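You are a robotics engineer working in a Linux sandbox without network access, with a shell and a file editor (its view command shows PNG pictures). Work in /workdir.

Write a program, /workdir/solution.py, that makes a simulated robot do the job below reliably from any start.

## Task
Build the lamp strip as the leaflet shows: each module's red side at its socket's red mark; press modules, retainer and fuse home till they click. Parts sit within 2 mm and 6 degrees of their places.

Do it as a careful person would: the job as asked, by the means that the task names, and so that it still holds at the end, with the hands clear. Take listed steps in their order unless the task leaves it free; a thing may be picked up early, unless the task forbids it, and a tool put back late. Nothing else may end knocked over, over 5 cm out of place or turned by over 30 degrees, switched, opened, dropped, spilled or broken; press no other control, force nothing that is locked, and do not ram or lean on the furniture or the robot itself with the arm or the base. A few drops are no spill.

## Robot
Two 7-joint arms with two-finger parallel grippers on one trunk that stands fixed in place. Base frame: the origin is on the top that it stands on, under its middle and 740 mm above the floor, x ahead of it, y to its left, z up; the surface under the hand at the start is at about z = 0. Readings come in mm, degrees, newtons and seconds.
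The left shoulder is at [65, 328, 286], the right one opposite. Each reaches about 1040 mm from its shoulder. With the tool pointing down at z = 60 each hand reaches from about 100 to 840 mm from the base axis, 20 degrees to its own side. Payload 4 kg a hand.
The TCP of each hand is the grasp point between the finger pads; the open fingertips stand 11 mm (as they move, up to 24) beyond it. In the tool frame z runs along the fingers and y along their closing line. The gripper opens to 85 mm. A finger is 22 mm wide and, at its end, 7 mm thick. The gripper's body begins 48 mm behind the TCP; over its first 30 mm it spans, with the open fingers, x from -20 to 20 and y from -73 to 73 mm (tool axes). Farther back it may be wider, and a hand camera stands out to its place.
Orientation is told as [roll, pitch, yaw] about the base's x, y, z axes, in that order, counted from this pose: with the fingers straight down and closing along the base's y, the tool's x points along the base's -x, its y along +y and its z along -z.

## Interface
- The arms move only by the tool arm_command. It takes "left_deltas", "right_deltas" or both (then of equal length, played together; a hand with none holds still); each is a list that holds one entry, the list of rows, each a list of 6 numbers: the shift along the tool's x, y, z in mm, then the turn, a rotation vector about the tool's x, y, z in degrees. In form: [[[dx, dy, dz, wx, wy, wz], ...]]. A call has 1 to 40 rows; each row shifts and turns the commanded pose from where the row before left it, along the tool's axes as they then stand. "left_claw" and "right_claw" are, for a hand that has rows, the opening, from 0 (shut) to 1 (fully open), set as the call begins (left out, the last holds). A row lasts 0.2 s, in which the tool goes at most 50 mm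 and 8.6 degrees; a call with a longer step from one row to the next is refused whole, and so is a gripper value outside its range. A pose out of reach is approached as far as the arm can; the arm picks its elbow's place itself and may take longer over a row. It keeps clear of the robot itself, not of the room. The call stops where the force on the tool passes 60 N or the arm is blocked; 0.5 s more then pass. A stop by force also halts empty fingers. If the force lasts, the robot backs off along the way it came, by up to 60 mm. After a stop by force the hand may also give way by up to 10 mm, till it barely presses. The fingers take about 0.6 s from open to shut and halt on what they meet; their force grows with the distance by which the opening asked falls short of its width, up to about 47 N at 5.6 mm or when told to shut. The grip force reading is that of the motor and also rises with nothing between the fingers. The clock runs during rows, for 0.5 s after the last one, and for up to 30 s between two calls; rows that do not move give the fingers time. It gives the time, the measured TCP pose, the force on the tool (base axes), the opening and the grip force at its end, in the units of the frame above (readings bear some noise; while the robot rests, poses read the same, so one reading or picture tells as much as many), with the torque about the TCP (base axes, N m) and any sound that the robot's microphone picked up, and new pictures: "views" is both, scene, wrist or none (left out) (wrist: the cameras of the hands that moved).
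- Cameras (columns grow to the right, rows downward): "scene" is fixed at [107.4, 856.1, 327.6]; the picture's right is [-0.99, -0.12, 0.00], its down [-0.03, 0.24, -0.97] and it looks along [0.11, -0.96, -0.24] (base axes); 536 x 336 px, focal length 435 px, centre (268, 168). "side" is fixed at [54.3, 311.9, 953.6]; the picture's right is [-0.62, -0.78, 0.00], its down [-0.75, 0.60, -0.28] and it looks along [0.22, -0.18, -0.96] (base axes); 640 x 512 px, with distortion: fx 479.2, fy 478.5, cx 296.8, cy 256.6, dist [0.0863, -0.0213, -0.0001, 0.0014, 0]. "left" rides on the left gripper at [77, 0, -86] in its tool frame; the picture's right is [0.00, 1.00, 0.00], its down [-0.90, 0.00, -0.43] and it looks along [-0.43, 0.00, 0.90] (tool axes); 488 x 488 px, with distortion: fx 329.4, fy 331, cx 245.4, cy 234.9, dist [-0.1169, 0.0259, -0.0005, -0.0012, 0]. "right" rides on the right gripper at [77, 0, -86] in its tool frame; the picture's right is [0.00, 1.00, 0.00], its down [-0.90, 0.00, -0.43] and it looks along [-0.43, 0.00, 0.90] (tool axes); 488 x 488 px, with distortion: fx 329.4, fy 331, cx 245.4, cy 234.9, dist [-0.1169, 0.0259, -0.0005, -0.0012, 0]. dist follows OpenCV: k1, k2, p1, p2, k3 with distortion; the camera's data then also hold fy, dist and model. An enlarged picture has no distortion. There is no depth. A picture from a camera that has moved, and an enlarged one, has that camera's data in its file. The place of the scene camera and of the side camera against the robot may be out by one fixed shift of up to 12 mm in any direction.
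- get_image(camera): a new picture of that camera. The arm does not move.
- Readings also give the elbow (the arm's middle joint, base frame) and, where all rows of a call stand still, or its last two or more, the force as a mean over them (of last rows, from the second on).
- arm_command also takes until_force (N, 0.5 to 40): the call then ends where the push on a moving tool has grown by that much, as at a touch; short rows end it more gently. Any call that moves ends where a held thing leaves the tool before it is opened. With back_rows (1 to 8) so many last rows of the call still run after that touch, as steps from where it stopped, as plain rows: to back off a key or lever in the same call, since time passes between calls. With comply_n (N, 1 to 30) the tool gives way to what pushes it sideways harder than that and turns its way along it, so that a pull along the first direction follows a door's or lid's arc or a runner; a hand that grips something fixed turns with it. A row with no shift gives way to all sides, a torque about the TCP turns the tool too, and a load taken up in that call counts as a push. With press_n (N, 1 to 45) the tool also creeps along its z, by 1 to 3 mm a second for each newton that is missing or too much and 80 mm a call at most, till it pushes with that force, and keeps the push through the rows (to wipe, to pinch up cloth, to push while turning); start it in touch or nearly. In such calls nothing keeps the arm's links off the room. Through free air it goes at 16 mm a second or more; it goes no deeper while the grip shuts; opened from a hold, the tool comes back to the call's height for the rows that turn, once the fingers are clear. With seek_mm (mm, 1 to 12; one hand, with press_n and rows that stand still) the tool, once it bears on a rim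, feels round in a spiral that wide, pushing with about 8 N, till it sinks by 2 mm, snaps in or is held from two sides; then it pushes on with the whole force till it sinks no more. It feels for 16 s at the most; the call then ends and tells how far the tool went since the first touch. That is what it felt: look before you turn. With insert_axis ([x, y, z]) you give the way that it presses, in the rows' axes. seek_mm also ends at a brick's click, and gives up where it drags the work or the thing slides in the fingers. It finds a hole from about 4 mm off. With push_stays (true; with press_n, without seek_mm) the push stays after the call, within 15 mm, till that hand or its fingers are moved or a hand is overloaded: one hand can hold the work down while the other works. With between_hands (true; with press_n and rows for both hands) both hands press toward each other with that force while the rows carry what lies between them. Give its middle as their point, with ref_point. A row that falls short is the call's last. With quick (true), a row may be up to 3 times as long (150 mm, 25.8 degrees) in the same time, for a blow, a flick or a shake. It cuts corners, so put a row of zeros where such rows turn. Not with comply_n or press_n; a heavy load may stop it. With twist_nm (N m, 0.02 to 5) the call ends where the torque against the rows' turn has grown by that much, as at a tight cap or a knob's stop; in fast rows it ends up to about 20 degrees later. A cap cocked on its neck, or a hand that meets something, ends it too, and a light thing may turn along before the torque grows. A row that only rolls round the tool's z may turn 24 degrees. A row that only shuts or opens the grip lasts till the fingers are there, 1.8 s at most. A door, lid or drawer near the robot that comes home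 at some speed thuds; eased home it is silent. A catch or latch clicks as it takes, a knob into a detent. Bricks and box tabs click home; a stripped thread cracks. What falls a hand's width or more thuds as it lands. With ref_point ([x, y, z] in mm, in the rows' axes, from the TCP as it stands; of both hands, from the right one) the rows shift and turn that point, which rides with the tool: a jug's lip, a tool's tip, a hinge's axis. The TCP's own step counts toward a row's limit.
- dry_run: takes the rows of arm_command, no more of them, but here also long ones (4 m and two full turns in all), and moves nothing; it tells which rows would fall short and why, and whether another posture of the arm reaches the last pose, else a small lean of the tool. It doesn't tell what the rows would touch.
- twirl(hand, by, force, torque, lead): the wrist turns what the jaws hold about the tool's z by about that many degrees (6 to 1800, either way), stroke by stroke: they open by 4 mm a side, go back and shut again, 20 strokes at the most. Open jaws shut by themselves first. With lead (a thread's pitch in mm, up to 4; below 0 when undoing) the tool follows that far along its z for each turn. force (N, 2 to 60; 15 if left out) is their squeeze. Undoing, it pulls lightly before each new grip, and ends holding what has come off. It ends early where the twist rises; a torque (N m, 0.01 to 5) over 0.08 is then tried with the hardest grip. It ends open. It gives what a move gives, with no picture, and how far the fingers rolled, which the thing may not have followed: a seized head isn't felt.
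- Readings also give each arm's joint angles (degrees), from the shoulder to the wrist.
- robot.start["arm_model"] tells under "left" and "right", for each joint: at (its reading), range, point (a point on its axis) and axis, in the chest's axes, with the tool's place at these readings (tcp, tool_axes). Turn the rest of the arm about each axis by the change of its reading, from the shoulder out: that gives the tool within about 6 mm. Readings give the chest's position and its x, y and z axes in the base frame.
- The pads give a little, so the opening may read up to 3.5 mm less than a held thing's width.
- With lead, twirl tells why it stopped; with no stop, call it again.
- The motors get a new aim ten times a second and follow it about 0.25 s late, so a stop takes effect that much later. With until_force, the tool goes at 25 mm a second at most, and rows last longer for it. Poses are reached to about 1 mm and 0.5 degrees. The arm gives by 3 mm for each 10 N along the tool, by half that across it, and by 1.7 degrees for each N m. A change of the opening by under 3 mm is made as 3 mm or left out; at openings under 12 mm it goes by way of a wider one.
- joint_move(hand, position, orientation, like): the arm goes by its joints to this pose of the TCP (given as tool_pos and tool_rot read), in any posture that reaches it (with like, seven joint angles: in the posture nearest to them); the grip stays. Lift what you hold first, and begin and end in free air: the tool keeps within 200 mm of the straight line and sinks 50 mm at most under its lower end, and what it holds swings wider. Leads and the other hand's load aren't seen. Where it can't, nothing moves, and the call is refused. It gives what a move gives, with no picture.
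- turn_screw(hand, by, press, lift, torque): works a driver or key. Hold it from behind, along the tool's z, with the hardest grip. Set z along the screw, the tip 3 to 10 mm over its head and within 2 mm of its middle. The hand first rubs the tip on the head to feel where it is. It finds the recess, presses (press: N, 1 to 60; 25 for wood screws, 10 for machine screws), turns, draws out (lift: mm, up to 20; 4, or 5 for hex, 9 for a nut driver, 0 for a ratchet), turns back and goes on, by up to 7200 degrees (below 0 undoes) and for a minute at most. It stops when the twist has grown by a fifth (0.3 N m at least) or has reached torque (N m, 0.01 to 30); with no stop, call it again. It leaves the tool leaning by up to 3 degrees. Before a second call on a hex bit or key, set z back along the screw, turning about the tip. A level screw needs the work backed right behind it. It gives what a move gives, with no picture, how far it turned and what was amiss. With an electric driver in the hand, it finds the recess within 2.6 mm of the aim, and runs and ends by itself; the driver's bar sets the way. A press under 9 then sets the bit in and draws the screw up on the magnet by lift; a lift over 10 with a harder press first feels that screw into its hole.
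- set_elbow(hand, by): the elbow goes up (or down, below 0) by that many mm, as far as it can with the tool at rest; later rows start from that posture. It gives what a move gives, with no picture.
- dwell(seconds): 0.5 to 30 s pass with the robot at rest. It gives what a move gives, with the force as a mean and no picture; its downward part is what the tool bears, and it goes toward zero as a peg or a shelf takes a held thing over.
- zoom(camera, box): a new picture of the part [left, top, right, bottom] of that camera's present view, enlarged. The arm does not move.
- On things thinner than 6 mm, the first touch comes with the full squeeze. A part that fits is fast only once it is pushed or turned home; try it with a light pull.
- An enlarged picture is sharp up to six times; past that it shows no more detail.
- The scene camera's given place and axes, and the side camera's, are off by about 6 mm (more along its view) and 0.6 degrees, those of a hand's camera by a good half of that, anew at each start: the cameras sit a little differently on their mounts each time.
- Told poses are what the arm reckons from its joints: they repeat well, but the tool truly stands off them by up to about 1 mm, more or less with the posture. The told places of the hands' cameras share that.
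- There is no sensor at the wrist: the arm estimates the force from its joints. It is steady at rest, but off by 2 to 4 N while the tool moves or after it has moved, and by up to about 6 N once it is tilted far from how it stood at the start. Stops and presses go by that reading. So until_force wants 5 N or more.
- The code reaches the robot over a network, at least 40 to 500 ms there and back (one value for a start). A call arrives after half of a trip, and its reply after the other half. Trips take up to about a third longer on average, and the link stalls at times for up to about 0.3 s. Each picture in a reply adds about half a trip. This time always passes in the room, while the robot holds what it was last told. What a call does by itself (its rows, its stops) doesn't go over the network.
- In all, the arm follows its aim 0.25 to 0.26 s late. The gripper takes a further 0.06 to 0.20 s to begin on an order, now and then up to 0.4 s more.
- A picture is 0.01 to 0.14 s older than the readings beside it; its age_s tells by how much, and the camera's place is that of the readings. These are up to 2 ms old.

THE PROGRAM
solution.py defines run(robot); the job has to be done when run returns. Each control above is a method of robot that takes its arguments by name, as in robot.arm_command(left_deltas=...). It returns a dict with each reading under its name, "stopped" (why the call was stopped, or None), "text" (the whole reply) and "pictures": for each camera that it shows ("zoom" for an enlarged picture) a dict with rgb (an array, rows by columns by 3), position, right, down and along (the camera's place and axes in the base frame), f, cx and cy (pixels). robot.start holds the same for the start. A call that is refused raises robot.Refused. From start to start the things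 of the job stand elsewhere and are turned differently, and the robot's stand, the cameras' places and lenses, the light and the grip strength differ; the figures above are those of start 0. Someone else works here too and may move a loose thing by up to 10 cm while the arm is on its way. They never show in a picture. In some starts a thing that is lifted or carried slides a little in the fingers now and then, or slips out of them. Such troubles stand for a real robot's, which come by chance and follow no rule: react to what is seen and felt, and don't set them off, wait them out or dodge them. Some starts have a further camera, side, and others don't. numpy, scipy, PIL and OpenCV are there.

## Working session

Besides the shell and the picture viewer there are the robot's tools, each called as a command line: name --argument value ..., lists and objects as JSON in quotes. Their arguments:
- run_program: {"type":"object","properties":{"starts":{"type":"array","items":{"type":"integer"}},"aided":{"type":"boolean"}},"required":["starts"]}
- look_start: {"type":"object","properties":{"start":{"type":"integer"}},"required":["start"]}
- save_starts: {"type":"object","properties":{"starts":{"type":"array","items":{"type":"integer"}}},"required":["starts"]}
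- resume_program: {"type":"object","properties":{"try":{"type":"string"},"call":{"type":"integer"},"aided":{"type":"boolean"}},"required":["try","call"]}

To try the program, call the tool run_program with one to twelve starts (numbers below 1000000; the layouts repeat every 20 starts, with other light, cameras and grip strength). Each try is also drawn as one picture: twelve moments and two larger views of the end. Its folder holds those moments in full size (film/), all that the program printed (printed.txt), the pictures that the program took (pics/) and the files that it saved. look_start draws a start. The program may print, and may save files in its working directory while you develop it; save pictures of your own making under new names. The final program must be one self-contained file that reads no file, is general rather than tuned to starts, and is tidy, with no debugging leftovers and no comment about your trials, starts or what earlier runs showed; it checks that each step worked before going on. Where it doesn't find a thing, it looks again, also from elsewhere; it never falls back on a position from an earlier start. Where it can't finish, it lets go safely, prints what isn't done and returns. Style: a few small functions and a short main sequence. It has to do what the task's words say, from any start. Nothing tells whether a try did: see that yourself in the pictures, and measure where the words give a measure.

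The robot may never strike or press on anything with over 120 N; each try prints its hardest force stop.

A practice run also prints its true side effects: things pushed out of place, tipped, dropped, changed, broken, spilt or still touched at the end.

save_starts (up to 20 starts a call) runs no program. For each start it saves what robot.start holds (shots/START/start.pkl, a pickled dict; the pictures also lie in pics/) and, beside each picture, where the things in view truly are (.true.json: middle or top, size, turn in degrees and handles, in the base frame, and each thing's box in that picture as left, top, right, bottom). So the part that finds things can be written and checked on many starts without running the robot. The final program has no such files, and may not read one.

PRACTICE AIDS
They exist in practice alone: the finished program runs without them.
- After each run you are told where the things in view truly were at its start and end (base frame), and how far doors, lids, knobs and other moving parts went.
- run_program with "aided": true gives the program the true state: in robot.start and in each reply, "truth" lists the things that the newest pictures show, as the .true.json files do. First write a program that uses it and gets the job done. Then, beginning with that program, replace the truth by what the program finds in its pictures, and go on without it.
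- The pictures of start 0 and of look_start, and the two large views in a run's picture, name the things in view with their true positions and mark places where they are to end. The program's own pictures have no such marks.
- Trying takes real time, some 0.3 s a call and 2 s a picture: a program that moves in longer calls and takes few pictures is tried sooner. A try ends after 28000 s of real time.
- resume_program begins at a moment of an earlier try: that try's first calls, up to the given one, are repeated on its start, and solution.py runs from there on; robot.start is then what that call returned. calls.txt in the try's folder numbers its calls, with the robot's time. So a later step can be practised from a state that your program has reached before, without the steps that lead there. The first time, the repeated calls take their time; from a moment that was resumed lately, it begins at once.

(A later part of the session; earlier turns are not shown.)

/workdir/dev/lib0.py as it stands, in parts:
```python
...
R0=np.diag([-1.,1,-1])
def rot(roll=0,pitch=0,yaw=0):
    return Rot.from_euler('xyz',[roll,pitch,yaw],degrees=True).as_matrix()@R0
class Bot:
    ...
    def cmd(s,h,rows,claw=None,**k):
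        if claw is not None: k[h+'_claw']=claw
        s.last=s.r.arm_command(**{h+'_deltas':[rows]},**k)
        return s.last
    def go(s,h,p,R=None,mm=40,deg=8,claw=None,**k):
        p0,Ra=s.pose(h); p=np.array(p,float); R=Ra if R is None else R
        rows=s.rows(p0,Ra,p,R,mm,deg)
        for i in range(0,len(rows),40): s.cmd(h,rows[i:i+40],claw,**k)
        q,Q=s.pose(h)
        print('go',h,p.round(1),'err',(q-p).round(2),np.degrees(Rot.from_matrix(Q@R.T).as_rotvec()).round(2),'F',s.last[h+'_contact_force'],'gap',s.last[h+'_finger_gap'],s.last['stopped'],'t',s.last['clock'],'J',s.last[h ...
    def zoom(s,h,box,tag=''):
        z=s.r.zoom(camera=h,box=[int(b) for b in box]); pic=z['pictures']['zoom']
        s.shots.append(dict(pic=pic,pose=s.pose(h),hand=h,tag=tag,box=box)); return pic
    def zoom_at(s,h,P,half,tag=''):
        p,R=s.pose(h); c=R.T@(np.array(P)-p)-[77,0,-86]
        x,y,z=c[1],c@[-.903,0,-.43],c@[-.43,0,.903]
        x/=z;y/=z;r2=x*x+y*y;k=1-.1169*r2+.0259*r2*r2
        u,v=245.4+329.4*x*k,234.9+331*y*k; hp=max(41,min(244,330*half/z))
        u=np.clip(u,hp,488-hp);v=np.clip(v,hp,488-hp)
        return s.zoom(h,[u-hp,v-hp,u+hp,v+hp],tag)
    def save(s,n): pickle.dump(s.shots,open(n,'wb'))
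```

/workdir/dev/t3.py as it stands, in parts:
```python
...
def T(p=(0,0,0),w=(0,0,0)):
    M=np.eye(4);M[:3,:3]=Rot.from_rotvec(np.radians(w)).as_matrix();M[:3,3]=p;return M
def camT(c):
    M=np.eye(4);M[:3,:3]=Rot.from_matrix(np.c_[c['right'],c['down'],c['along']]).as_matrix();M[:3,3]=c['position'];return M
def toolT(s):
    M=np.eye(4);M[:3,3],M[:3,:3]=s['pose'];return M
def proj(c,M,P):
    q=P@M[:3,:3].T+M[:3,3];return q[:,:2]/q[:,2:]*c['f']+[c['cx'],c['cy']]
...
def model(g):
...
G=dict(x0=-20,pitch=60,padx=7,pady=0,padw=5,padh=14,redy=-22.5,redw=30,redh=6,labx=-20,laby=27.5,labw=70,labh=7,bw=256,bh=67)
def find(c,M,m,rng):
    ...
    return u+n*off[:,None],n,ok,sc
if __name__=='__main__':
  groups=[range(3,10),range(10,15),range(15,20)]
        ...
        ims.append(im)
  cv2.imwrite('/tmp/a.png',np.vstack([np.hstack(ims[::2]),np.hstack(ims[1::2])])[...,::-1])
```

```bash
cd /workdir; head -24 runs/005_start0/printed.txt; cat > dev/t4.py <<'E'
import sys; sys.path.insert(0,'dev')
from t3 import *
S=pickle.load(open('runs/005_start0/calib0.pkl','rb'))
G.update(bh=64,laby=27,x0=-20.3,labx=-20.3)
sink0=T([245,90,38],[0,0,-90])
m=model(G)
import itertools
# free 6-dof pose per pair of pictures
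X=[]
def pc(c,e): return dict(c,f=c['f']*(1+e[2]/100),cx=c['cx']+e[0],cy=c['cy']+e[1])
allobs=[]
for i in range(0,len(S),2):
    best=None
    c=S[i]['pic']
    for dx,dy in itertools.product(range(-9,10,3),repeat=2):
        M=np.linalg.inv(camT(c))@sink0@T([dx,dy,0]);u,n,ok,sc=find(c,M,m,2)
        if best is None or ok.sum()>best[0]: best=(ok.sum(),dx,dy)
    x=np.array([best[1],best[2],0,0,0,0.])
    for rng in [4,3,2,1.5,1,1]:
        Ms=lambda x,j: np.linalg.inv(camT(S[j]['pic']))@sink0@T(x[:3],x[3:])
        obs={j:find(S[j]['pic'],Ms(x,j),m,rng) for j in(i,i+1)}
        def res(x): return np.concatenate([(((proj(S[j]['pic'],Ms(x,j),m[:,:3])-u)*n).sum(1)/sc)[ok] for j,(u,n,ok,sc) in obs.items()])
        r=least_squares(res,x,loss='cauchy',f_scale=max(.1,rng/6),max_nfev=15);x=r.x
    p,R=S[i]['pose']
    print(i,S[i]['hand'],len(r.fun),np.median(abs(r.fun)).round(3),x,R.T@(c['position']-p))
    X.append(x);allobs.append(obs)
pickle.dump((X,allobs),open('/tmp/cal.pkl','wb'))
E
python3 dev/t4.py
```

```text
go left [300. 450. 300.] err [-0.1  1.   0.4] [-0.1 -0.2 -0. ] F [-0.1, -0.9, -0.7] gap 85.3 None t 1.6 J [86.7, -48.4, 56.3, 113.4, 38.9, 96.4, 143.4]
go right [270. 110. 170.] err [-0.7 -0.3 -0.4] [-0.1  0.   0. ] F [0.4, -0.4, -0.5] gap 85.3 None t 3.8 J [58.8, 32.0, -8.7, 90.0, 5.5, 58.5, 110.9]
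go right [245. 110. 170.] err [0.6 0.3 0. ] [ 0.11 -0.09  0.1 ] F [-0.5, 1.3, -0.7] gap 85.3 None t 8.0 J [75.8, 30.5, 13.4, 92.7, -8.0, 57.7, 35.1]
go right [245. 110. 170.] err [-0.4 -0.1 -0.1] [ 0.   0.  -0.1] F [-0.6, 1.3, -1.0] gap 85.3 None t 12.2 J [90.0, 33.2, 35.7, 93.3, -21.5, 60.5, -38.1]
go right [245. 110. 170.] err [ 0.7 -0.7 -0.2] [0.  0.  0.3] F [-0.4, 0.7, -1.8] gap 85.3 None t 16.4 J [76.4, 30.5, 14.4, 92.8, -8.6, 57.8, 36.0]
go right [245. 110. 170.] err [-0.5  0.7  0. ] [ 0.2  0.1 -0.2] F [-0.5, -0.4, -1.6] gap 85.3 None t 20.5 J [61.6, 30.8, -8.3, 92.1, 4.8, 57.4, 108.5]
go right [245. 110. 170.] err [0.8 0.  0. ] [-0.22  0.01  0.1 ] F [-0.6, 0.0, -0.5] gap 85.3 None t 24.1 J [51.8, 32.9, -23.8, 91.4, 14.9, 59.1, 160.2]
go right [245. 150. 110.] err [-1.3 -0.2 -0.9] [ 0.05  0.09 -0.1 ] F [1.0, 1.3, -1.1] gap 85.3 None t 26.7 J [56.5, 41.3, -20.7, 88.2, 16.7, 53.6, 157.5]
go right [245.  70. 110.] err [ 0.6 -0.1  1.1] [ 0.3  0.1 -0.1] F [-0.3, 0.5, -2.0] gap 85.3 None t 32.5 J [78.2, 32.0, 19.5, 104.7, -14.7, 45.4, 38.7]
go right [250. 110. 130.] err [-0.6  1.   0.5] [-0.09 -0.4   0.06] F [-0.8, -1.0, -2.1] gap 85.3 None t 36.9 J [90.7, 33.1, 11.9, 104.0, 28.0, 42.9, 78.5]
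go right [350. 110. 250.] err [ 0.8 -0.5 -0.9] [0.09 0.   0.27] F [1.0, 3.3, -1.9] gap 85.3 None t 40.2 J [39.0, 43.9, -20.2, 57.8, -2.5, 91.8, 125.2]
go right [245.   0. 130.] err [-0.4  0.5  1.2] [ 0.   0.1 -0.5] F [-1.6, -0.5, -2.0] gap 85.3 None t 44.9 J [121.8, 31.0, 51.1, 126.3, 12.3, 26.4, 2.2]
go right [ 300. -250.  300.] err [0.4 0.  0.2] [-0.3 -0.2  0.1] F [-1.3, 2.7, -1.3] gap 85.3 None t 49.5 J [119.9, -37.5, 58.7, 115.2, 31.7, 87.2, 110.9]
go left [270. 110. 170.] err [ 0.  -0.4 -0.2] [ 0.1 -0.1  0.1] F [-0.5, -0.1, -1.6] gap 85.3 None t 52.7 J [166.1, -26.4, 103.8, 125.0, 32.8, 53.1, 98.0]
go left [245. 110. 170.] err [0.  0.1 0.4] [ 0.1  -0.01  0.3 ] F [0.5, -0.8, -1.6] gap 85.3 None t 56.9 J [170.1, -18.0, 111.1, 127.5, 22.8, 48.2, 21.0]
go left [245. 110. 170.] err [0.2 0.5 0.1] [-0.26  0.25 -0.2 ] F [-0.6, -0.1, 0.4] gap 85.3 None t 61.1 J [170.2, -17.3, 112.4, 127.7, 21.4, 47.5, -61.5]
go left [245. 110. 170.] err [0.4 0.1 0.2] [ 0.09 -0.11 -0.1 ] F [-1.7, 0.0, -0.3] gap 85.3 None t 65.3 J [165.2, -36.3, 89.3, 127.6, 42.7, 61.0, -5.1]
go left [245. 110. 170.] err [ 0.6  0.1 -0.3] [-0.1  0.  -0.4] F [-0.2, -1.1, -0.6] gap 85.3 None t 69.5 J [170.6, -57.2, 73.6, 127.7, 54.6, 81.7, 59.9]
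go left [245. 110. 170.] err [-0.2 -0.3 -0.1] [0.09 0.11 0.1 ] F [-1.9, -1.8, -1.1] gap 85.3 None t 73.7 J [175.2, -66.6, 66.5, 127.4, 57.2, 92.9, 136.4]
go left [245.  70. 110.] err [ 0.7 15.  21.1] [-0.19 -0.12  0.4 ] F [-2.3, 0.3, -1.0] gap 85.3 None t 76.8 J [175.3, -46.2, 93.5, 128.3, 54.6, 62.3, 151.3]
go left [245. 150. 110.] err [ 0.3  0.5 -1.5] [-0.   0.3  0.3] F [0.2, -1.8, -0.3] gap 85.3 None t 83.2 J [175.4, -22.6, 124.2, 137.7, 34.0, 34.2, 11.4]
go left [250. 110. 130.] err [ -2.3  27.6 -14.6] [-14.28  14.24  62.68] F [-1.4, -0.3, -1.8] gap 85.3 None t 86.1 J [175.0, -41.8, 95.6, 137.2, 60.1, 60.4, -4.9]
go left [350. 110. 250.] err [-0.2  0.3  0.6] [0.09 0.1  0.07] F [-0.8, 0.2, -2.2] gap 85.3 None t 90.0 J [165.4, -64.5, 75.8, 92.7, 42.8, 103.0, 91.4]
go left [300. 110. 150.] err [0.1 0.1 0.1] [ 0.4 -0.6 -0.2] F [-0.2, -0.7, -0.7] gap 85.3 None t 92.5 J [167.6, -59.1, 80.7, 123.6, 59.7, 80.9, 69.0]
0 right 518 0.099 [-2.96 -6.81  4.24 -0.22  0.51  0.44] [ 76.2    0.75 -85.7 ]
2 right 517 0.125 [-8.65  2.07  4.21  0.23  0.39  0.4 ] [ 77.59   0.84 -85.16]
4 right 500 0.109 [-0.36  8.56  4.4   0.3   0.05  0.42] [ 78.33  -0.95 -85.5 ]
6 right 517 0.153 [-8.51  1.99  4.28 -0.05  0.56  0.37] [ 78.4    0.34 -85.3 ]
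8 right 524 0.149 [-3.17 -6.8   4.27 -0.1   0.51  0.47] [ 76.25   1.43 -85.16]
10 right 501 0.114 [ 4.29 -4.86  4.17 -0.16 -0.01  0.38] [ 75.8    0.96 -85.24]
12 right 495 0.086 [ 4.21 -4.43  4.53 -0.43 -0.12  0.39] [ 75.75  -0.18 -85.6 ]
14 right 419 0.085 [-8.33  2.43  4.44  0.27  0.37  0.4 ] [ 77.95   0.02 -85.49]
16 right 511 0.089 [-2.91 -8.25  1.28 -0.34  0.02  0.4 ] [ 76.88   1.14 -85.44]
18 right 500 0.175 [-3.07 -4.77  6.84  0.15  0.19  0.3 ] [ 75.92   1.17 -85.81]
20 right 277 0.089 [-8.24 -0.73  4.76  0.17  0.71  0.54] [ 78.13  -0.35 -85.22]
22 left 524 0.132 [-0.28  1.5   1.69  0.35  0.5   0.38] [ 77.15   0.99 -86.43]
24 left 441 0.158 [-1.78  0.58  1.64  0.58  0.61  0.3 ] [ 76.26   0.64 -86.13]
26 left 502 0.132 [-0.93 -0.39  1.93 -0.06  0.15  0.3 ] [ 76.47  -0.36 -86.27]
28 left 508 0.146 [-1.84  0.71  1.82  0.23  0.4   0.31] [ 75.87   0.09 -86.23]
30 left 525 0.113 [-0.32  1.14  1.69  0.32  0.42  0.4 ] [ 77.51   0.31 -86.1 ]
32 left 524 0.171 [ 0.72  0.37  2.17  0.16 -0.33  0.31] [ 77.5   -0.68 -86.46]
34 left 510 0.1 [ 0.28  0.11  1.82 -0.1  -0.25  0.28] [ 77.41  -0.54 -86.27]
36 left 416 0.153 [-1.38  0.46  1.49  0.4   0.38  0.26] [ 76.4    0.75 -86.5 ]
38 left 504 0.102 [-1.07  0.48  1.91  0.02  0.3   0.3 ] [ 76.35   0.86 -86.42]
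40 left 500 0.177 [-0.25  2.57  1.12  1.4   0.34  0.26] [ 78.08  -0.07 -85.9 ]
```

```bash
cd /workdir; cat > dev/t5.py <<'E'
import sys; sys.path.insert(0,'dev')
from t3 import *
S=pickle.load(open('runs/005_start0/calib0.pkl','rb'))
X,allobs=pickle.load(open('/tmp/cal.pkl','rb'))
G.update(bh=64,laby=27,x0=-20.3,labx=-20.3)
sink0=T([245,90,38],[0,0,-90])
keys=['x0','bw','bh','laby','redy','labx','padw','padh','redw','redh','labw','labh']
NOM=np.eye(4);NOM[:3,:3]=Rot.from_matrix(np.c_[[0,1,0],[-.9026,0,-.4305],[-.4305,0,.9026]]).as_matrix();NOM[:3,3]=[77,0,-86]
def pc(c,e): 
    k=c['f']/291.2
    return dict(c,f=c['f']*(1+e[2]/100),cx=c['cx']+e[0]+e[3]*k,cy=c['cy']+e[1]+e[4]*k)
for hand in('right','left'):
  idx=[k for k in range(len(X)) if S[2*k]['hand']==hand]
  # intrinsics with free poses
  def res(x):
    m=model(dict(G,**dict(zip(keys,x[5:5+len(keys)]))));o=[]
    for a,k in enumerate(idx):
        y=x[5+len(keys)+6*a:][:6]
        for j,(u,n,ok,sc) in allobs[k].items():
            M=np.linalg.inv(camT(S[j]['pic']))@sink0@T(y[:3],y[3:])
            o.append((((proj(pc(S[j]['pic'],x),M,m[:,:3])-u)*n).sum(1)/sc)[ok])
    return np.concatenate(o)
  r=least_squares(res,np.r_[np.zeros(5),[G[k] for k in keys],np.ravel([X[k] for k in idx])],loss='cauchy',f_scale=.15,max_nfev=12)
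  e=r.x[:5];g=dict(G,**dict(zip(keys,r.x[5:5+len(keys)].round(2).tolist())));print(hand,np.median(abs(r.fun)),e,g)
  Y=r.x[5+len(keys):].reshape(-1,6);print(Y)
  for name,base in(('cam',lambda s:camT(s['pic'])),('tool',lambda s:toolT(s)@NOM)):
    def dev(x):
        o=[]
        for y,k in zip(Y,idx):
            s=S[2*k];M=np.linalg.inv(camT(s['pic']))@sink0@T(y[:3],y[3:])
            W=base(s)@T(x[:3],x[3:6])@M;D=np.linalg.inv(sink0@T(x[6:9],x[9:12]))@W
            o.append(np.r_[D[:3,3],np.degrees(Rot.from_matrix(D[:3,:3]).as_rotvec())])
        return np.array(o)
    r=least_squares(lambda x:(dev(x)*[1,1,1,1,2,3]).ravel(),np.zeros(12));print(name,r.x);print(dev(r.x))
E
python3 dev/t5.py
```

```text
right 0.07014720766437903 [-0.31 -0.72 -0.07 -0.29  0.94] {'x0': -20.05, 'pitch': 60, 'padx': 7, 'pady': 0, 'padw': 5.16, 'padh': 14.15, 'redy': -22.62, 'redw': 30.1, 'redh': 5.87, 'labx': -20.05, 'laby': 27.01, 'labw': 70.23, 'labh': 7.15, 'bw': 254.99, 'bh': 63.79}
[[-3.6  -7.15  4.38 -0.37  0.13  0.41]
 [-9.31  2.45  4.15  0.22  0.32  0.42]
 [-0.32  8.92  4.42  0.65 -0.09  0.46]
 [-9.13  2.36  4.19  0.13  0.35  0.4 ]
 [-3.86 -7.1   4.35 -0.49  0.11  0.38]
 [ 4.22 -5.35  4.4  -0.34 -0.09  0.43]
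 [ 4.02 -4.71  4.49 -0.42 -0.02  0.46]
 [-8.8   2.74  4.44  0.27  0.26  0.44]
 [-3.45 -8.37  1.16 -0.57  0.03  0.41]
 [-3.76 -5.38  6.88  0.26  0.26  0.35]
 [-8.71 -0.41  4.86 -0.    0.17  0.43]]
cam [-1.53  3.85  7.65 -0.27 -0.26  0.23 -1.33  0.6  -0.57  0.01  0.04  0.09]
[[ 0.   -0.05 -0.04 -0.11 -0.05 -0.  ]
 [-0.01  0.03 -0.12  0.09 -0.01  0.01]
 [-0.05  0.13  0.02  0.34 -0.04  0.05]
 [ 0.18 -0.05 -0.07  0.01  0.02 -0.01]
 [-0.08 -0.04  0.03 -0.23 -0.07 -0.03]
 [ 0.03 -0.06 -0.03 -0.09  0.04  0.02]
 [-0.02  0.08 -0.02 -0.18  0.11  0.05]
 [ 0.02 -0.01 -0.06  0.12 -0.05  0.03]
 [-0.05 -0.07  0.34 -0.31  0.01 -0.03]
 [ 0.05  0.02 -0.05  0.52 -0.02  0.  ]
 [-0.08  0.01 -0.   -0.16  0.06 -0.08]]
tool [-1.61  4.55  6.61 -0.23 -0.2   0.11 -0.01 -0.25  1.23 -0.08 -0.01  0.14]
[[ 0.11 -0.22 -0.34 -0.12 -0.15 -0.07]
 [-0.6  -0.13  0.1   0.1   0.07  0.07]
 [ 0.06 -0.71  0.14  0.33 -0.04  0.11]
 [ 0.54  0.62  0.11  0.07  0.05  0.07]
 [-0.1  -0.03  0.2  -0.22 -0.01  0.06]
 [ 0.29  0.62  0.05 -0.12  0.02  0.1 ]
 [-0.02  0.04 -0.26 -0.19  0.   -0.01]
 [-0.08  0.23 -0.08  0.09 -0.03 -0.17]
 [-0.   -0.17  0.05 -0.33 -0.11  0.05]
 [-0.05 -0.23 -0.05  0.48  0.06  0.05]
 [-0.15 -0.04  0.06 -0.1   0.15 -0.25]]
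left 0.07630421867845646 [-0.29 -0.53 -0.44 -0.06  0.84] {'x0': -19.92, 'pitch': 60, 'padx': 7, 'pady': 0, 'padw': 5.19, 'padh': 14.21, 'redy': -22.73, 'redw': 30.16, 'redh': 5.78, 'labx': -19.92, 'laby': 26.97, 'labw': 70.34, 'labh': 7.23, 'bw': 254.61, 'bh': 63.71}
[[-0.91  0.78  2.58  0.06 -0.05  0.26]
 [-1.45  0.45  2.33  0.24  0.57  0.31]
 [-1.01  0.27  2.57  0.2   0.12  0.3 ]
 [-1.54  0.55  2.34  0.36  0.51  0.33]
 [-0.97  0.4   2.58 -0.05 -0.04  0.26]
 [-0.38  0.56  2.69  0.09 -0.37  0.29]
 [-0.64  0.28  2.2   0.09 -0.43  0.28]
 [-1.24  0.41  1.9   0.22  0.53  0.3 ]
 [-1.09  0.22  2.13 -0.01  0.47  0.42]
 [-0.85  1.81  2.22  0.88  0.18  0.31]]
cam [-0.01  0.73  0.97  0.4  -0.01  0.14 -1.    0.34  1.44  0.09  0.08  0.17]
[[ 0.03 -0.03  0.21 -0.42 -0.07 -0.04]
 [-0.02  0.03 -0.06  0.07  0.1   0.01]
 [ 0.07  0.31  0.09  0.5  -0.08  0.  ]
 [-0.12  0.13 -0.05  0.19  0.04  0.03]
 [ 0.02 -0.4   0.04 -0.54 -0.07 -0.05]
 [ 0.18  0.14  0.02  0.02 -0.04 -0.02]
 [ 0.19 -0.09 -0.29  0.02 -0.11 -0.02]
 [-0.24 -0.01 -0.21  0.09  0.05 -0.  ]
 [-0.12 -0.12 -0.06 -0.32  0.07  0.09]
 [-0.    0.03  0.31  0.39  0.11  0.  ]]
tool [ 0.15  0.57  1.74  0.41  0.02 -0.02 -0.16  0.43  0.36 -0.02  0.    0.21]
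[[ 0.   -0.13 -0.   -0.41  0.   -0.06]
 [-0.05  0.2   0.05  0.19  0.11  0.21]
 [ 0.06 -0.03  0.3   0.48 -0.01  0.16]
 [ 0.17 -0.15 -0.03  0.27  0.06 -0.08]
 [ 0.11 -0.36  0.12 -0.56 -0.13 -0.28]
 [ 0.31  0.05 -0.02 -0.04 -0.05 -0.21]
 [ 0.12 -0.01 -0.18 -0.05 -0.11 -0.09]
 [-0.43  0.19 -0.43  0.1   0.03  0.11]
 [ 0.24  0.15 -0.31 -0.31 -0.04 -0.03]
 [-0.52  0.09  0.51  0.33  0.14  0.27]]
```

```bash
cd /workdir; cat > dev/t6.py <<'E'
import sys; sys.path.insert(0,'dev')
from t3 import *
MNT=T([-1.53,3.85,7.65],[-.27,-.26,.23])
SINK=T([245,90,38],[0,0,-90])@T([-1.33,.6,-.57],[0,0,.09])
def cam(i): return camT(S[i]['pic'])@MNT
def ray(i,u,v,F):
    c=S[i]['pic'];k=c['f']/291.2;M=np.linalg.inv(F)@cam(i)
    d=M[:3,:3]@[(u-c['cx']+.31+.29*k)/c['f'],(v-c['cy']+.72-.94*k)/c['f'],1]
    return M[:3,3],d/np.linalg.norm(d)
def tri(*obs,F=SINK):
    A=np.zeros((3,3));b=np.zeros(3)
    for o in obs:
        p,d=ray(*o,F);M=np.eye(3)-np.outer(d,d);A+=M;b+=M@p
    X=np.linalg.solve(A,b)
    return X,np.array([np.linalg.norm(np.cross(X-ray(*o,F)[0],ray(*o,F)[1])) for o in obs])
def at(i,u,v,z,F=SINK):
    p,d=ray(i,u,v,F);return p+d*(z-p[2])/d[2]
def ortho(i,F,z,cx,cy,half,n=600):
    c=S[i]['pic'];k=c['f']/291.2;c=dict(c,cx=c['cx']-.31-.29*k,cy=c['cy']-.72+.94*k)
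    g=(np.arange(n)+.5)/n*2*half-half;x,y=np.meshgrid(cx+g,cy-g)
    u=proj(c,np.linalg.inv(cam(i))@F,np.c_[x.ravel(),y.ravel(),np.full(x.size,z)]).reshape(n,n,2).astype(np.float32)
    im=cv2.remap(c['rgb'],u[...,0],u[...,1],cv2.INTER_CUBIC)
    im=(255*(im/255.)**.6).astype(np.uint8)
    for v in range(int(cx-half)//5*5,int(cx+half)+5,5):
        a=int((v-cx+half)/2/half*n);im[::4,max(0,min(n-1,a))]=(0,255,255);cv2.putText(im,str(v),(a+2,12),0,.35,(255,255,0))
    for v in range(int(cy-half)//5*5,int(cy+half)+5,5):
        a=int((cy+half-v)/2/half*n);im[max(0,min(n-1,a)),::4]=(0,255,255);cv2.putText(im,str(v),(2,a-2),0,.35,(255,255,0))
    return im
if __name__=='__main__':
    print('pad',tri((7,192,145),(12,196,140),(17,312,136)))
    print('peg tip',tri((8,191,252),(13,271,348),(18,262,348),(9,377,251)))
    print('peg shoulder centre',tri((8,228,231),(13,277,282),(18,262,299)))
    print('holder corner',tri((9,135,104),(14,146,132),(19,386,158)))
    print('slot corners',tri((9,191,143),(14,188,171),(19,343,212)),tri((9,209,142),(14,207,171),(19,343,233)),tri((9,230,291),(14,254,302),(19,176,212)))
    print('socket inner top',tri((7,136,88),(12,154,101),(17,378,114)),tri((7,169,297),(12,152,285),(17,155,116)))
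    print('other peg', at(4,482,249,36))
    I=np.eye(4)
    print('LED',[at(21,*q,20,I) for q in[(217,182),(313,182),(311,268),(218,268)]])
    ims=[ortho(7,SINK,4,40,0,25,500),ortho(19,SINK,12,110,0,25,500),ortho(18,SINK,23,77,0,25,500)]
    ims2=[ortho(21,T([385,285,0],[0,0,-154]),20,0,0,25,500),ortho(22,T([381,-147,0]),12,0,0,25,500),ortho(23,T([443,-118,0],[0,0,47]),15,0,0,25,500)]
    cv2.imwrite('/tmp/a.png',np.vstack([np.hstack(ims),np.hstack(ims2)])[...,::-1])
    cv2.imwrite('/tmp/b.png',ortho(20,T([365,90,0],[0,0,-90]),26,0,0,120,1400)[450:950,:,::-1])
E
python3 dev/t6.py
```

```text
pad (array([49.33, -7.23,  0.14]), array([0.09, 0.26, 0.33]))
peg tip (array([75.88, -0.23, 35.65]), array([0.03, 0.21, 0.22, 0.07]))
peg shoulder centre (array([75.87, -0.4 , 23.38]), array([0.09, 0.07, 0.08]))
holder corner (array([118.45, -16.89,  12.04]), array([0.3 , 0.28, 0.37]))
slot corners (array([112.23, -11.65,  13.41]), array([1.46, 1.86, 0.53])) (array([109.45, -11.78,  13.66]), array([1.54, 2.  , 0.6 ])) (array([111.24,  11.  ,  12.91]), array([0.17, 0.33, 0.38]))
socket inner top (array([ 55.45, -15.75,   4.22]), array([0.4 , 0.35, 0.67])) (array([54.84, 14.7 ,  4.  ]), array([0.73, 0.78, 0.42]))
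other peg [-114.02    0.1    36.  ]
LED [array([383.33, 278.9 ,  20.  ]), array([378.46, 288.79,  20.  ]), array([388.31, 293.59,  20.  ]), array([393.16, 283.75,  20.  ])]
```

View /tmp/a.png

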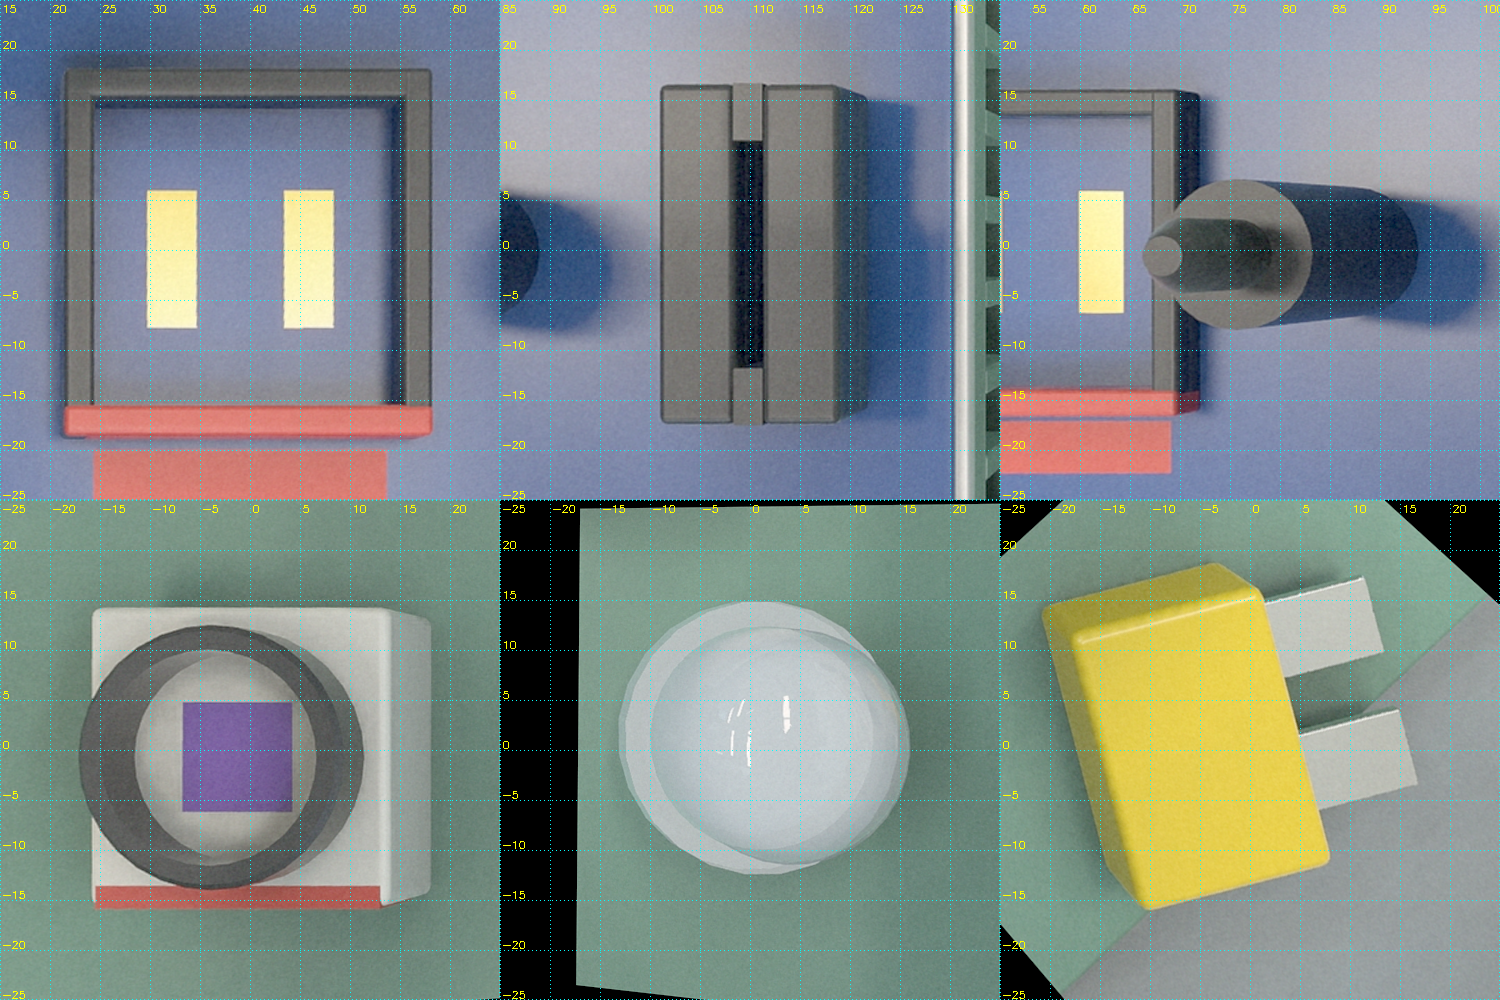

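View /tmp/b.png

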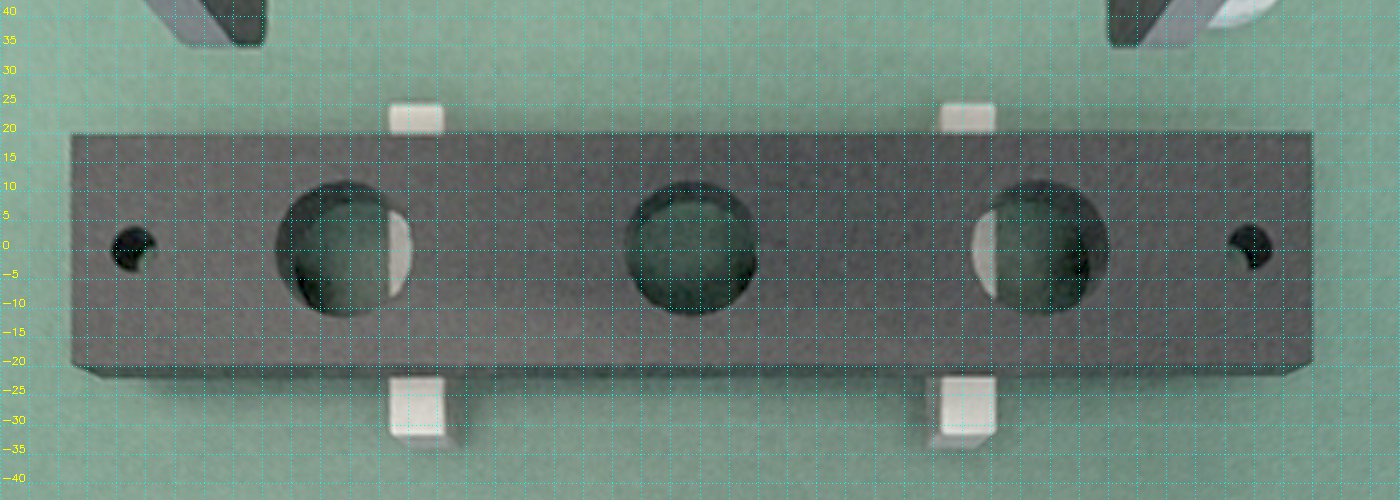

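```bash
cd /workdir
cat > /tmp/a.py <<'E'
import pickle, numpy as np
for s in range(20):
    st=pickle.load(open(f'shots/{s}/start.pkl','rb'))
    print(s,st['left_joint angles'],st['right_joint angles'])
st=pickle.load(open(f'shots/0/start.pkl','rb'))
from scipy.spatial.transform import Rotation as Rot
np.set_printoptions(suppress=True,precision=2)
def fk(m,q):
    M=np.eye(4);pts=[]
    for a,p,ax,v in zip(m['at'],m['point'],m['axis'],q):
        pts.append(M[:3,:3]@p+M[:3,3])
        R=Rot.from_rotvec(np.array(ax)*np.radians(v-a)).as_matrix();D=np.eye(4);D[:3,:3]=R;D[:3,3]=p-R@p;M=M@D
    return np.array(pts),M[:3,:3]@m['tcp']+M[:3,3],M[:3,:3]@np.array(m['tool_axes']).T
for h in('left','right'):
    for q in ([0]*7,[0,30,0,90,0,60,0],[30,30,0,90,0,60,0],[0,30,0,90,0,60,30],[0,30,0,90,30,60,0]):
        p,t,R=fk(st['arm_model'][h],q);print(h,q,p[[1,3,5]].ravel(),t,'x',R[:,0],'z',R[:,2])
E
python3 /tmp/a.py
```

```text
0 [114.3, -40.3, 75.4, 99.7, 38.8, 91.8, 138.2] [40.2, 18.5, -4.8, 85.8, 1.6, 75.8, 134.9]
1 [8.2, 34.0, 45.7, 77.1, -24.1, 78.8, -142.8] [21.2, 23.0, -18.2, 73.4, 7.0, 84.6, 141.2]
2 [135.6, -46.3, 78.5, 89.1, 45.9, 98.9, 127.0] [12.8, 23.5, -27.7, 81.9, 11.0, 77.2, 139.1]
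3 [-23.9, 22.6, -44.6, 93.4, 16.6, 70.9, 155.9] [5.1, 23.0, -34.8, 86.5, 13.4, 74.6, 138.7]
4 [-5.3, 14.3, -32.9, 96.4, 8.2, 71.7, 150.7] [-7.9, 18.0, -45.5, 80.8, 12.8, 86.4, 143.1]
5 [127.5, -29.7, 78.0, 93.1, 29.0, 93.1, 130.4] [0.1, 21.7, -39.9, 84.5, 13.9, 79.0, 139.3]
6 [32.1, 24.2, 55.9, 93.7, -20.9, 73.1, -152.2] [7.2, 22.6, -32.5, 85.1, 12.3, 75.8, 139.3]
7 [35.3, 18.4, 62.5, 84.6, -16.4, 86.7, -153.0] [3.4, 23.7, -36.0, 90.5, 14.5, 70.5, 138.2]
8 [-51.6, 34.1, -90.2, 88.5, 34.1, 91.2, 142.1] [44.7, 18.5, 0.1, 78.1, 0.0, 83.5, 135.3]
9 [-2.8, 9.6, -26.2, 88.6, 4.3, 82.7, 156.3] [-7.9, 18.5, -44.5, 85.9, 13.0, 80.8, 142.7]
10 [-39.9, 20.1, -78.3, 88.9, 19.6, 87.0, 141.4] [11.1, 23.6, -29.7, 81.8, 11.7, 77.7, 138.7]
11 [-40.1, 41.2, -77.0, 85.4, 40.1, 84.8, 142.9] [-8.0, 18.9, -44.1, 89.0, 13.4, 77.5, 142.5]
12 [25.1, 10.4, -15.1, 86.4, 2.7, 83.5, 139.6] [-45.6, 32.7, -74.4, 87.8, 31.5, 83.4, 149.8]
13 [-43.6, 37.2, -102.5, 93.2, 36.3, 94.9, 121.6] [11.3, 22.5, -27.9, 83.3, 10.7, 76.7, 140.2]
14 [-9.7, 4.1, 14.4, 94.8, -1.0, 81.2, -155.8] [46.4, 21.0, -0.6, 76.3, 0.2, 82.6, 133.1]
15 [-1.4, 28.9, 38.8, 82.7, -18.2, 74.9, -138.6] [45.1, 20.4, -1.1, 80.4, 0.3, 79.2, 133.8]
16 [-32.6, 26.2, -59.8, 91.0, 23.2, 76.4, 149.7] [-8.1, 18.5, -43.9, 88.3, 12.9, 78.4, 143.0]
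17 [22.9, 24.1, -18.7, 65.9, 7.5, 91.2, 140.0] [119.9, -28.8, 74.2, 96.6, 27.6, 91.7, 133.1]
18 [6.8, 22.9, -33.6, 83.9, 12.8, 77.1, 138.8] [-43.3, 39.6, -86.0, 93.1, 39.6, 85.0, 134.4]
19 [0.8, 6.8, 33.5, 91.3, -3.8, 83.0, -147.1] [48.7, 36.6, 6.6, 52.2, -3.9, 91.4, 136.5]
left [0, 0, 0, 0, 0, 0, 0] [ 59.99 335.37   0.    59.95 335.39 420.79  60.   328.81 735.2 ] [  59.99  328.75 1044.7 ] x [-1.  0.  0.] z [ 0. -0.  1.]
left [0, 30, 0, 90, 0, 60, 0] [ 59.99 335.37   0.   270.35 335.37 364.43 542.6  328.79 207.16] [ 542.6   328.72 -102.34] x [ 1. -0. -0.] z [-0. -0. -1.]
left [30, 30, 0, 90, 0, 60, 0] [ 62.68 334.66   0.   244.86 229.47 364.43 477.34  87.65 207.16] [ 477.3    87.59 -102.34] x [ 0.87 -0.5  -0.  ] z [-0. -0. -1.]
left [0, 30, 0, 90, 0, 60, 30] [ 59.99 335.37   0.   270.35 335.37 364.43 542.6  328.79 207.16] [ 542.62  328.69 -102.34] x [ 0.87 -0.5  -0.  ] z [-0. -0. -1.]
left [0, 30, 0, 90, 30, 60, 0] [ 59.99 335.37   0.   270.35 335.37 364.43 542.57 328.82 207.11] [560.52 462.78 -71.32] x [ 0.97 -0.25 -0.06] z [ 0.06  0.43 -0.9 ]
right [0, 0, 0, 0, 0, 0, 0] [  60.03 -335.39    0.     59.98 -335.38  420.79   60.01 -328.82  735.2 ] [  60.09 -328.79 1044.7 ] x [-1. -0.  0.] z [ 0. -0.  1.]
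right [0, 30, 0, 90, 0, 60, 0] [  60.03 -335.39    0.    270.39 -335.38  364.44  542.65 -328.79  207.21] [ 542.57 -328.73 -102.29] x [ 1.  0. -0.] z [-0.  0. -1.]
right [30, 30, 0, 90, 0, 60, 0] [  62.72 -334.66    0.    244.89 -229.47  364.44  477.39  -87.63  207.21] [ 477.28  -87.61 -102.29] x [ 0.87  0.5  -0.  ] z [-0.  0. -1.]
right [0, 30, 0, 90, 0, 60, 30] [  60.03 -335.39    0.    270.39 -335.38  364.44  542.65 -328.79  207.21] [ 542.6  -328.73 -102.29] x [ 0.87  0.5  -0.  ] z [-0.  0. -1.]
right [0, 30, 0, 90, 30, 60, 0] [  60.03 -335.39    0.    270.39 -335.38  364.44  542.6  -328.83  207.12] [ 560.46 -462.8   -71.31] x [ 0.97  0.25 -0.06] z [ 0.06 -0.43 -0.9 ]
```

View /tmp/m_scene.png

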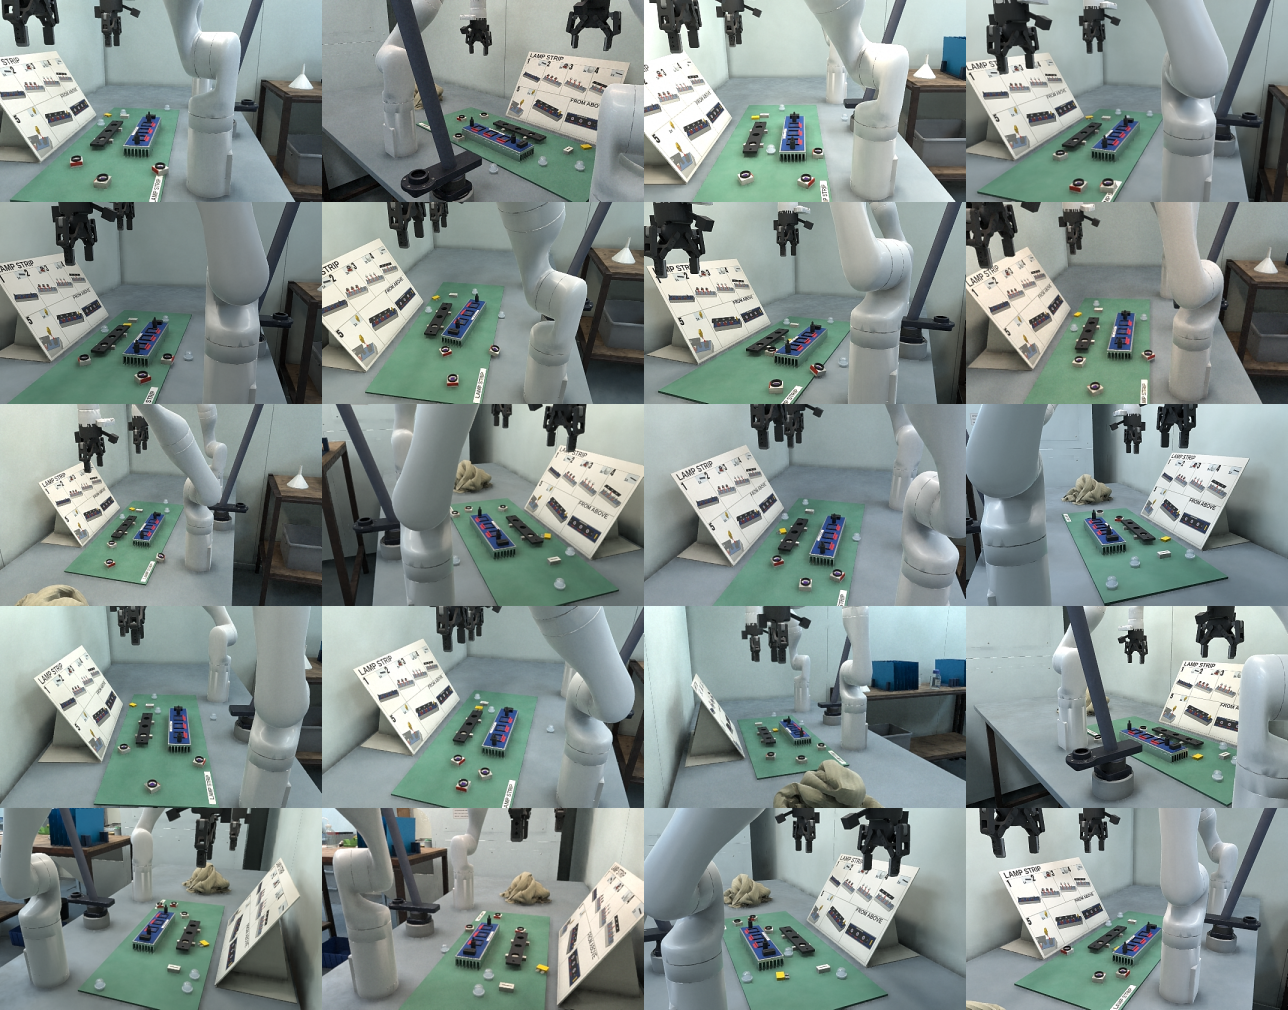

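```bash
cd /workdir; cat dev/lib0.py > solution.py; cat >> solution.py <<'E'
def run(robot):
    b=Bot(robot)
    b.go('left',[300,450,300])
    h='right'
    def shot(P,half,t): b.zoom_at(h,P,half,t)
    # side views of lens, fuse, module
    b.go(h,[209,-100,130],rot(0,0,-90))
    b.go(h,[209,-150,60],rot(0,0,-90)); shot([209,-243,19],22,'lens')
    b.go(h,[209,-150,60],rot(-20,0,0)@R0@rot(0,0,-90)); shot([209,-243,19],22,'lens')
    b.go(h,[209,-150,45],rot(-45,0,0)@R0@rot(0,0,-90)); shot([209,-243,19],22,'lens')
    b.go(h,[300,-118,130],rot(0,0,0))
    b.go(h,[360,-118,60],rot(0,0,0)); shot([443,-118,11],25,'fuse');shot([381,-147,19],22,'lens')
    b.go(h,[443,-10,130],rot(0,0,-90))
    b.go(h,[443,-30,70],rot(0,0,-90)); shot([443,-118,11],25,'fuse')
    b.go(h,[300,250,130],rot(0,0,0))
    b.go(h,[310,285,60],rot(0,0,0)); shot([385,285,16],25,'mod')
    b.go(h,[300,150,200],rot(0,0,-90))
    b.go(h,[200,0,200],rot(0,0,-180)); b.zoom(h,[0,0,488,488],'post')
    b.go(h,[170,100,250],rot(0,0,-135)); b.zoom(h,[0,0,488,488],'post')
    b.go(h,[250,-50,350],rot(0,0,-180)); b.zoom(h,[0,0,488,488],'post')
    b.go(h,[300,-50,250],rot(0,0,-90))
    for c in (1,.6,.45,.35,.25):
        b.cmd(h,[[0]*6]*4,claw=c); print(c,b.last[h+'_finger_gap'],b.last[h+'_grasp_force'])
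        z=b.r.zoom(camera='scene',box=[60,0,240,113]); b.zoom(h,[0,0,488,488],'fingers')
    b.save('explore1.pkl')
E
```

```text
(no output)
```

run_program --starts '[0]'

```text
start 0: the program ran to its end; ended at 59 s after 41 calls; force stops 0; side effects: none; picture: runs/006_start0/film.png
truly, at the start (base frame, mm): finned heat sink middle [245.0, 90.0, 40.0], turned -90.0 degrees; frosted lens middle [209.0, -243.0, 19.0], turned 52.0 degrees; frosted lens middle [381.0, -147.0, 19.0], turned 8.0 degrees; frosted lens middle [426.0, -9.0, 19.0], turned -58.0 degrees; white lamp module middle [170.0, 295.0, 16.0], turned 132.0 degrees; white lamp module middle [288.0, 364.0, 16.0], turned 86.0 degrees; white lamp module middle [385.0, 285.0, 16.0], turned -154.0 degrees; black lens retainer middle [365.0, 90.0, 22.0], turned -90.0 degrees; yellow blade fuse middle [443.0, -118.0, 11.0], turned 47.0 degrees; lamp strip leaflet middle [586.0, 71.0, 133.0], turned -89.0 degrees; lamp strip kit board middle [305.0, 90.0, 10.0], turned -90.0 degrees; beige work t-shirt middle [325.0, 686.0, 41.0], its own corners (two of the hem, then the upper outer ends) [[189.0, 730.0, 2.0], [325.0, 705.0, 1.0], [239.0, 609.0, 3.0], [255.0, 765.0, 1.0]], the middle of its top edge [464.0, 677.0, 9.0], 13% lying open
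truly, at the end (base frame, mm): finned heat sink middle [245.0, 90.0, 40.0], turned -90.0 degrees; frosted lens middle [209.0, -243.0, 19.0], turned 52.0 degrees; frosted lens middle [381.0, -147.0, 19.0], turned 8.0 degrees; frosted lens middle [426.0, -9.0, 19.0], turned -58.0 degrees; white lamp module middle [170.0, 295.0, 16.0], turned 132.0 degrees; white lamp module middle [288.0, 364.0, 16.0], turned 86.0 degrees; white lamp module middle [385.0, 285.0, 16.0], turned -154.0 degrees; black lens retainer middle [365.0, 90.0, 22.0], turned -90.0 degrees; yellow blade fuse middle [443.0, -118.0, 11.0], turned 47.0 degrees; lamp strip kit board middle [305.0, 90.0, 10.0], turned -90.0 degrees; lamp strip leaflet middle [586.0, 71.0, 133.0], turned -89.0 degrees; beige work t-shirt middle [325.0, 686.0, 41.0], its own corners (two of the hem, then the upper outer ends) [[189.0, 730.0, 2.0], [325.0, 705.0, 1.0], [239.0, 609.0, 3.0], [255.0, 765.0, 1.0]], the middle of its top edge [464.0, 677.0, 9.0], 13% lying open
go left [300. 450. 300.] err [ 0.   0.1 -0.1] [ 0.  -0.1 -0. ] F [0.0, -0.8, -0.8] gap 85.3 None t 1.7 J [87.0, -48.2, 56.5, 113.4, 38.9, 96.3, 143.3]
go right [ 209. -100.  130.] err [ 0.5 -0.5 -1.1] [-0.2  0.  -0.3] F [-0.6, 0.3, -1.7] gap 85.3 None t 5.0 J [59.8, 12.9, 3.6, 132.1, -1.2, 35.3, 34.4]
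go right [ 209. -150.   60.] err [-0.2  0.4  0.1] [0.3 0.2 0.3] F [-1.2, 0.8, -0.2] gap 85.3 None t 6.4 J [52.3, 22.2, 3.4, 144.2, -7.0, 13.6, 48.0]
go right [ 209. -150.   60.] err [0.1 0.8 0.6] [ 0.   -0.19  0.17] F [-0.8, 0.0, -0.5] gap 85.3 None t 8.4 J [75.5, 31.3, 17.5, 129.8, 2.1, 37.3, 29.2]
go right [ 209. -150.   45.] err [ 0.4 -0.4  0. ] [-0.  -0.   0.1] F [-0.9, -0.5, 0.6] gap 85.3 None t 10.7 J [81.8, 50.4, 18.1, 111.4, 4.4, 61.5, 21.9]
go right [ 300. -118.  130.] err [-0.2  0.2 -0.2] [ 0.1 -0.  -0.1] F [0.3, 0.9, -1.2] gap 85.3 None t 14.7 J [20.4, 19.8, -26.0, 123.8, 13.5, 38.9, 124.2]
go right [ 360. -118.   60.] err [-0.3 -1.7 -0.6] [ 0.1  0.2 -0.4] F [-0.1, -0.9, -1.4] gap 85.3 None t 16.2 J [20.1, 33.2, -20.0, 120.0, 21.4, 30.3, 123.9]
go right [443. -10. 130.] err [0.  1.5 0. ] [-0.3 -0.2  0.2] F [-0.6, -0.3, -2.3] gap 85.3 None t 20.6 J [41.9, 36.0, 3.0, 90.5, -1.7, 53.7, 51.7]
go right [443. -30.  70.] err [ 0.  -0.6  0. ] [ 0.   0.  -0.1] F [-0.3, 0.4, -1.7] gap 85.3 None t 22.0 J [40.0, 39.9, 3.5, 96.8, -3.2, 43.4, 54.9]
go right [300. 250. 130.] err [-0.9  0.4  0.8] [-0.4 -0.   0.2] F [1.3, 2.8, -1.4] gap 85.3 None t 25.9 J [59.9, 53.8, -18.9, 56.5, 16.1, 72.3, 103.8]
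go right [310. 285.  60.] err [0.2 0.9 0.1] [0.2 0.1 0.2] F [-0.9, 0.8, -1.0] gap 85.3 None t 27.3 J [61.4, 63.3, -18.2, 49.0, 17.1, 69.6, 104.3]
go right [300. 150. 200.] err [-1.1 -1.6 -0.7] [ 0.2 -0.2 -0.3] F [-0.2, 0.1, -2.3] gap 85.3 None t 31.2 J [64.2, 35.3, 1.5, 77.3, -0.8, 67.2, 27.0]
go right [200.   0. 200.] err [-0.1  0.2  0.6] [ 0.   0.1 -0.1] F [-0.8, 1.1, -1.8] gap 85.3 None t 34.5 J [84.2, 14.5, 21.5, 112.0, -6.5, 54.7, -59.6]
go right [170. 100. 250.] err [ 0.7  0.1 -0.1] [-0.07 -0.07  0.1 ] F [-0.6, 1.1, -1.1] gap 85.3 None t 37.2 J [83.8, 21.3, 11.8, 91.1, -4.5, 68.1, -26.0]
go right [250. -50. 350.] err [-0.2 -0.7  0. ] [ 0.1  0.2 -0.2] F [1.6, 0.9, -0.4] gap 85.3 None t 39.9 J [76.0, 3.3, 22.2, 95.4, -1.5, 81.7, -53.8]
go right [300. -50. 250.] err [0.4 0.9 0. ] [-0.1 -0.   0.3] F [-0.7, 0.9, -0.5] gap 85.3 None t 43.8 J [64.0, 12.0, 17.9, 104.5, -4.0, 64.2, 45.6]
1 85.3 0.0
0.6 51.2 0.0
0.45 38.4 0.1
0.35 30.4 0.0
0.25 21.2 0.0
```

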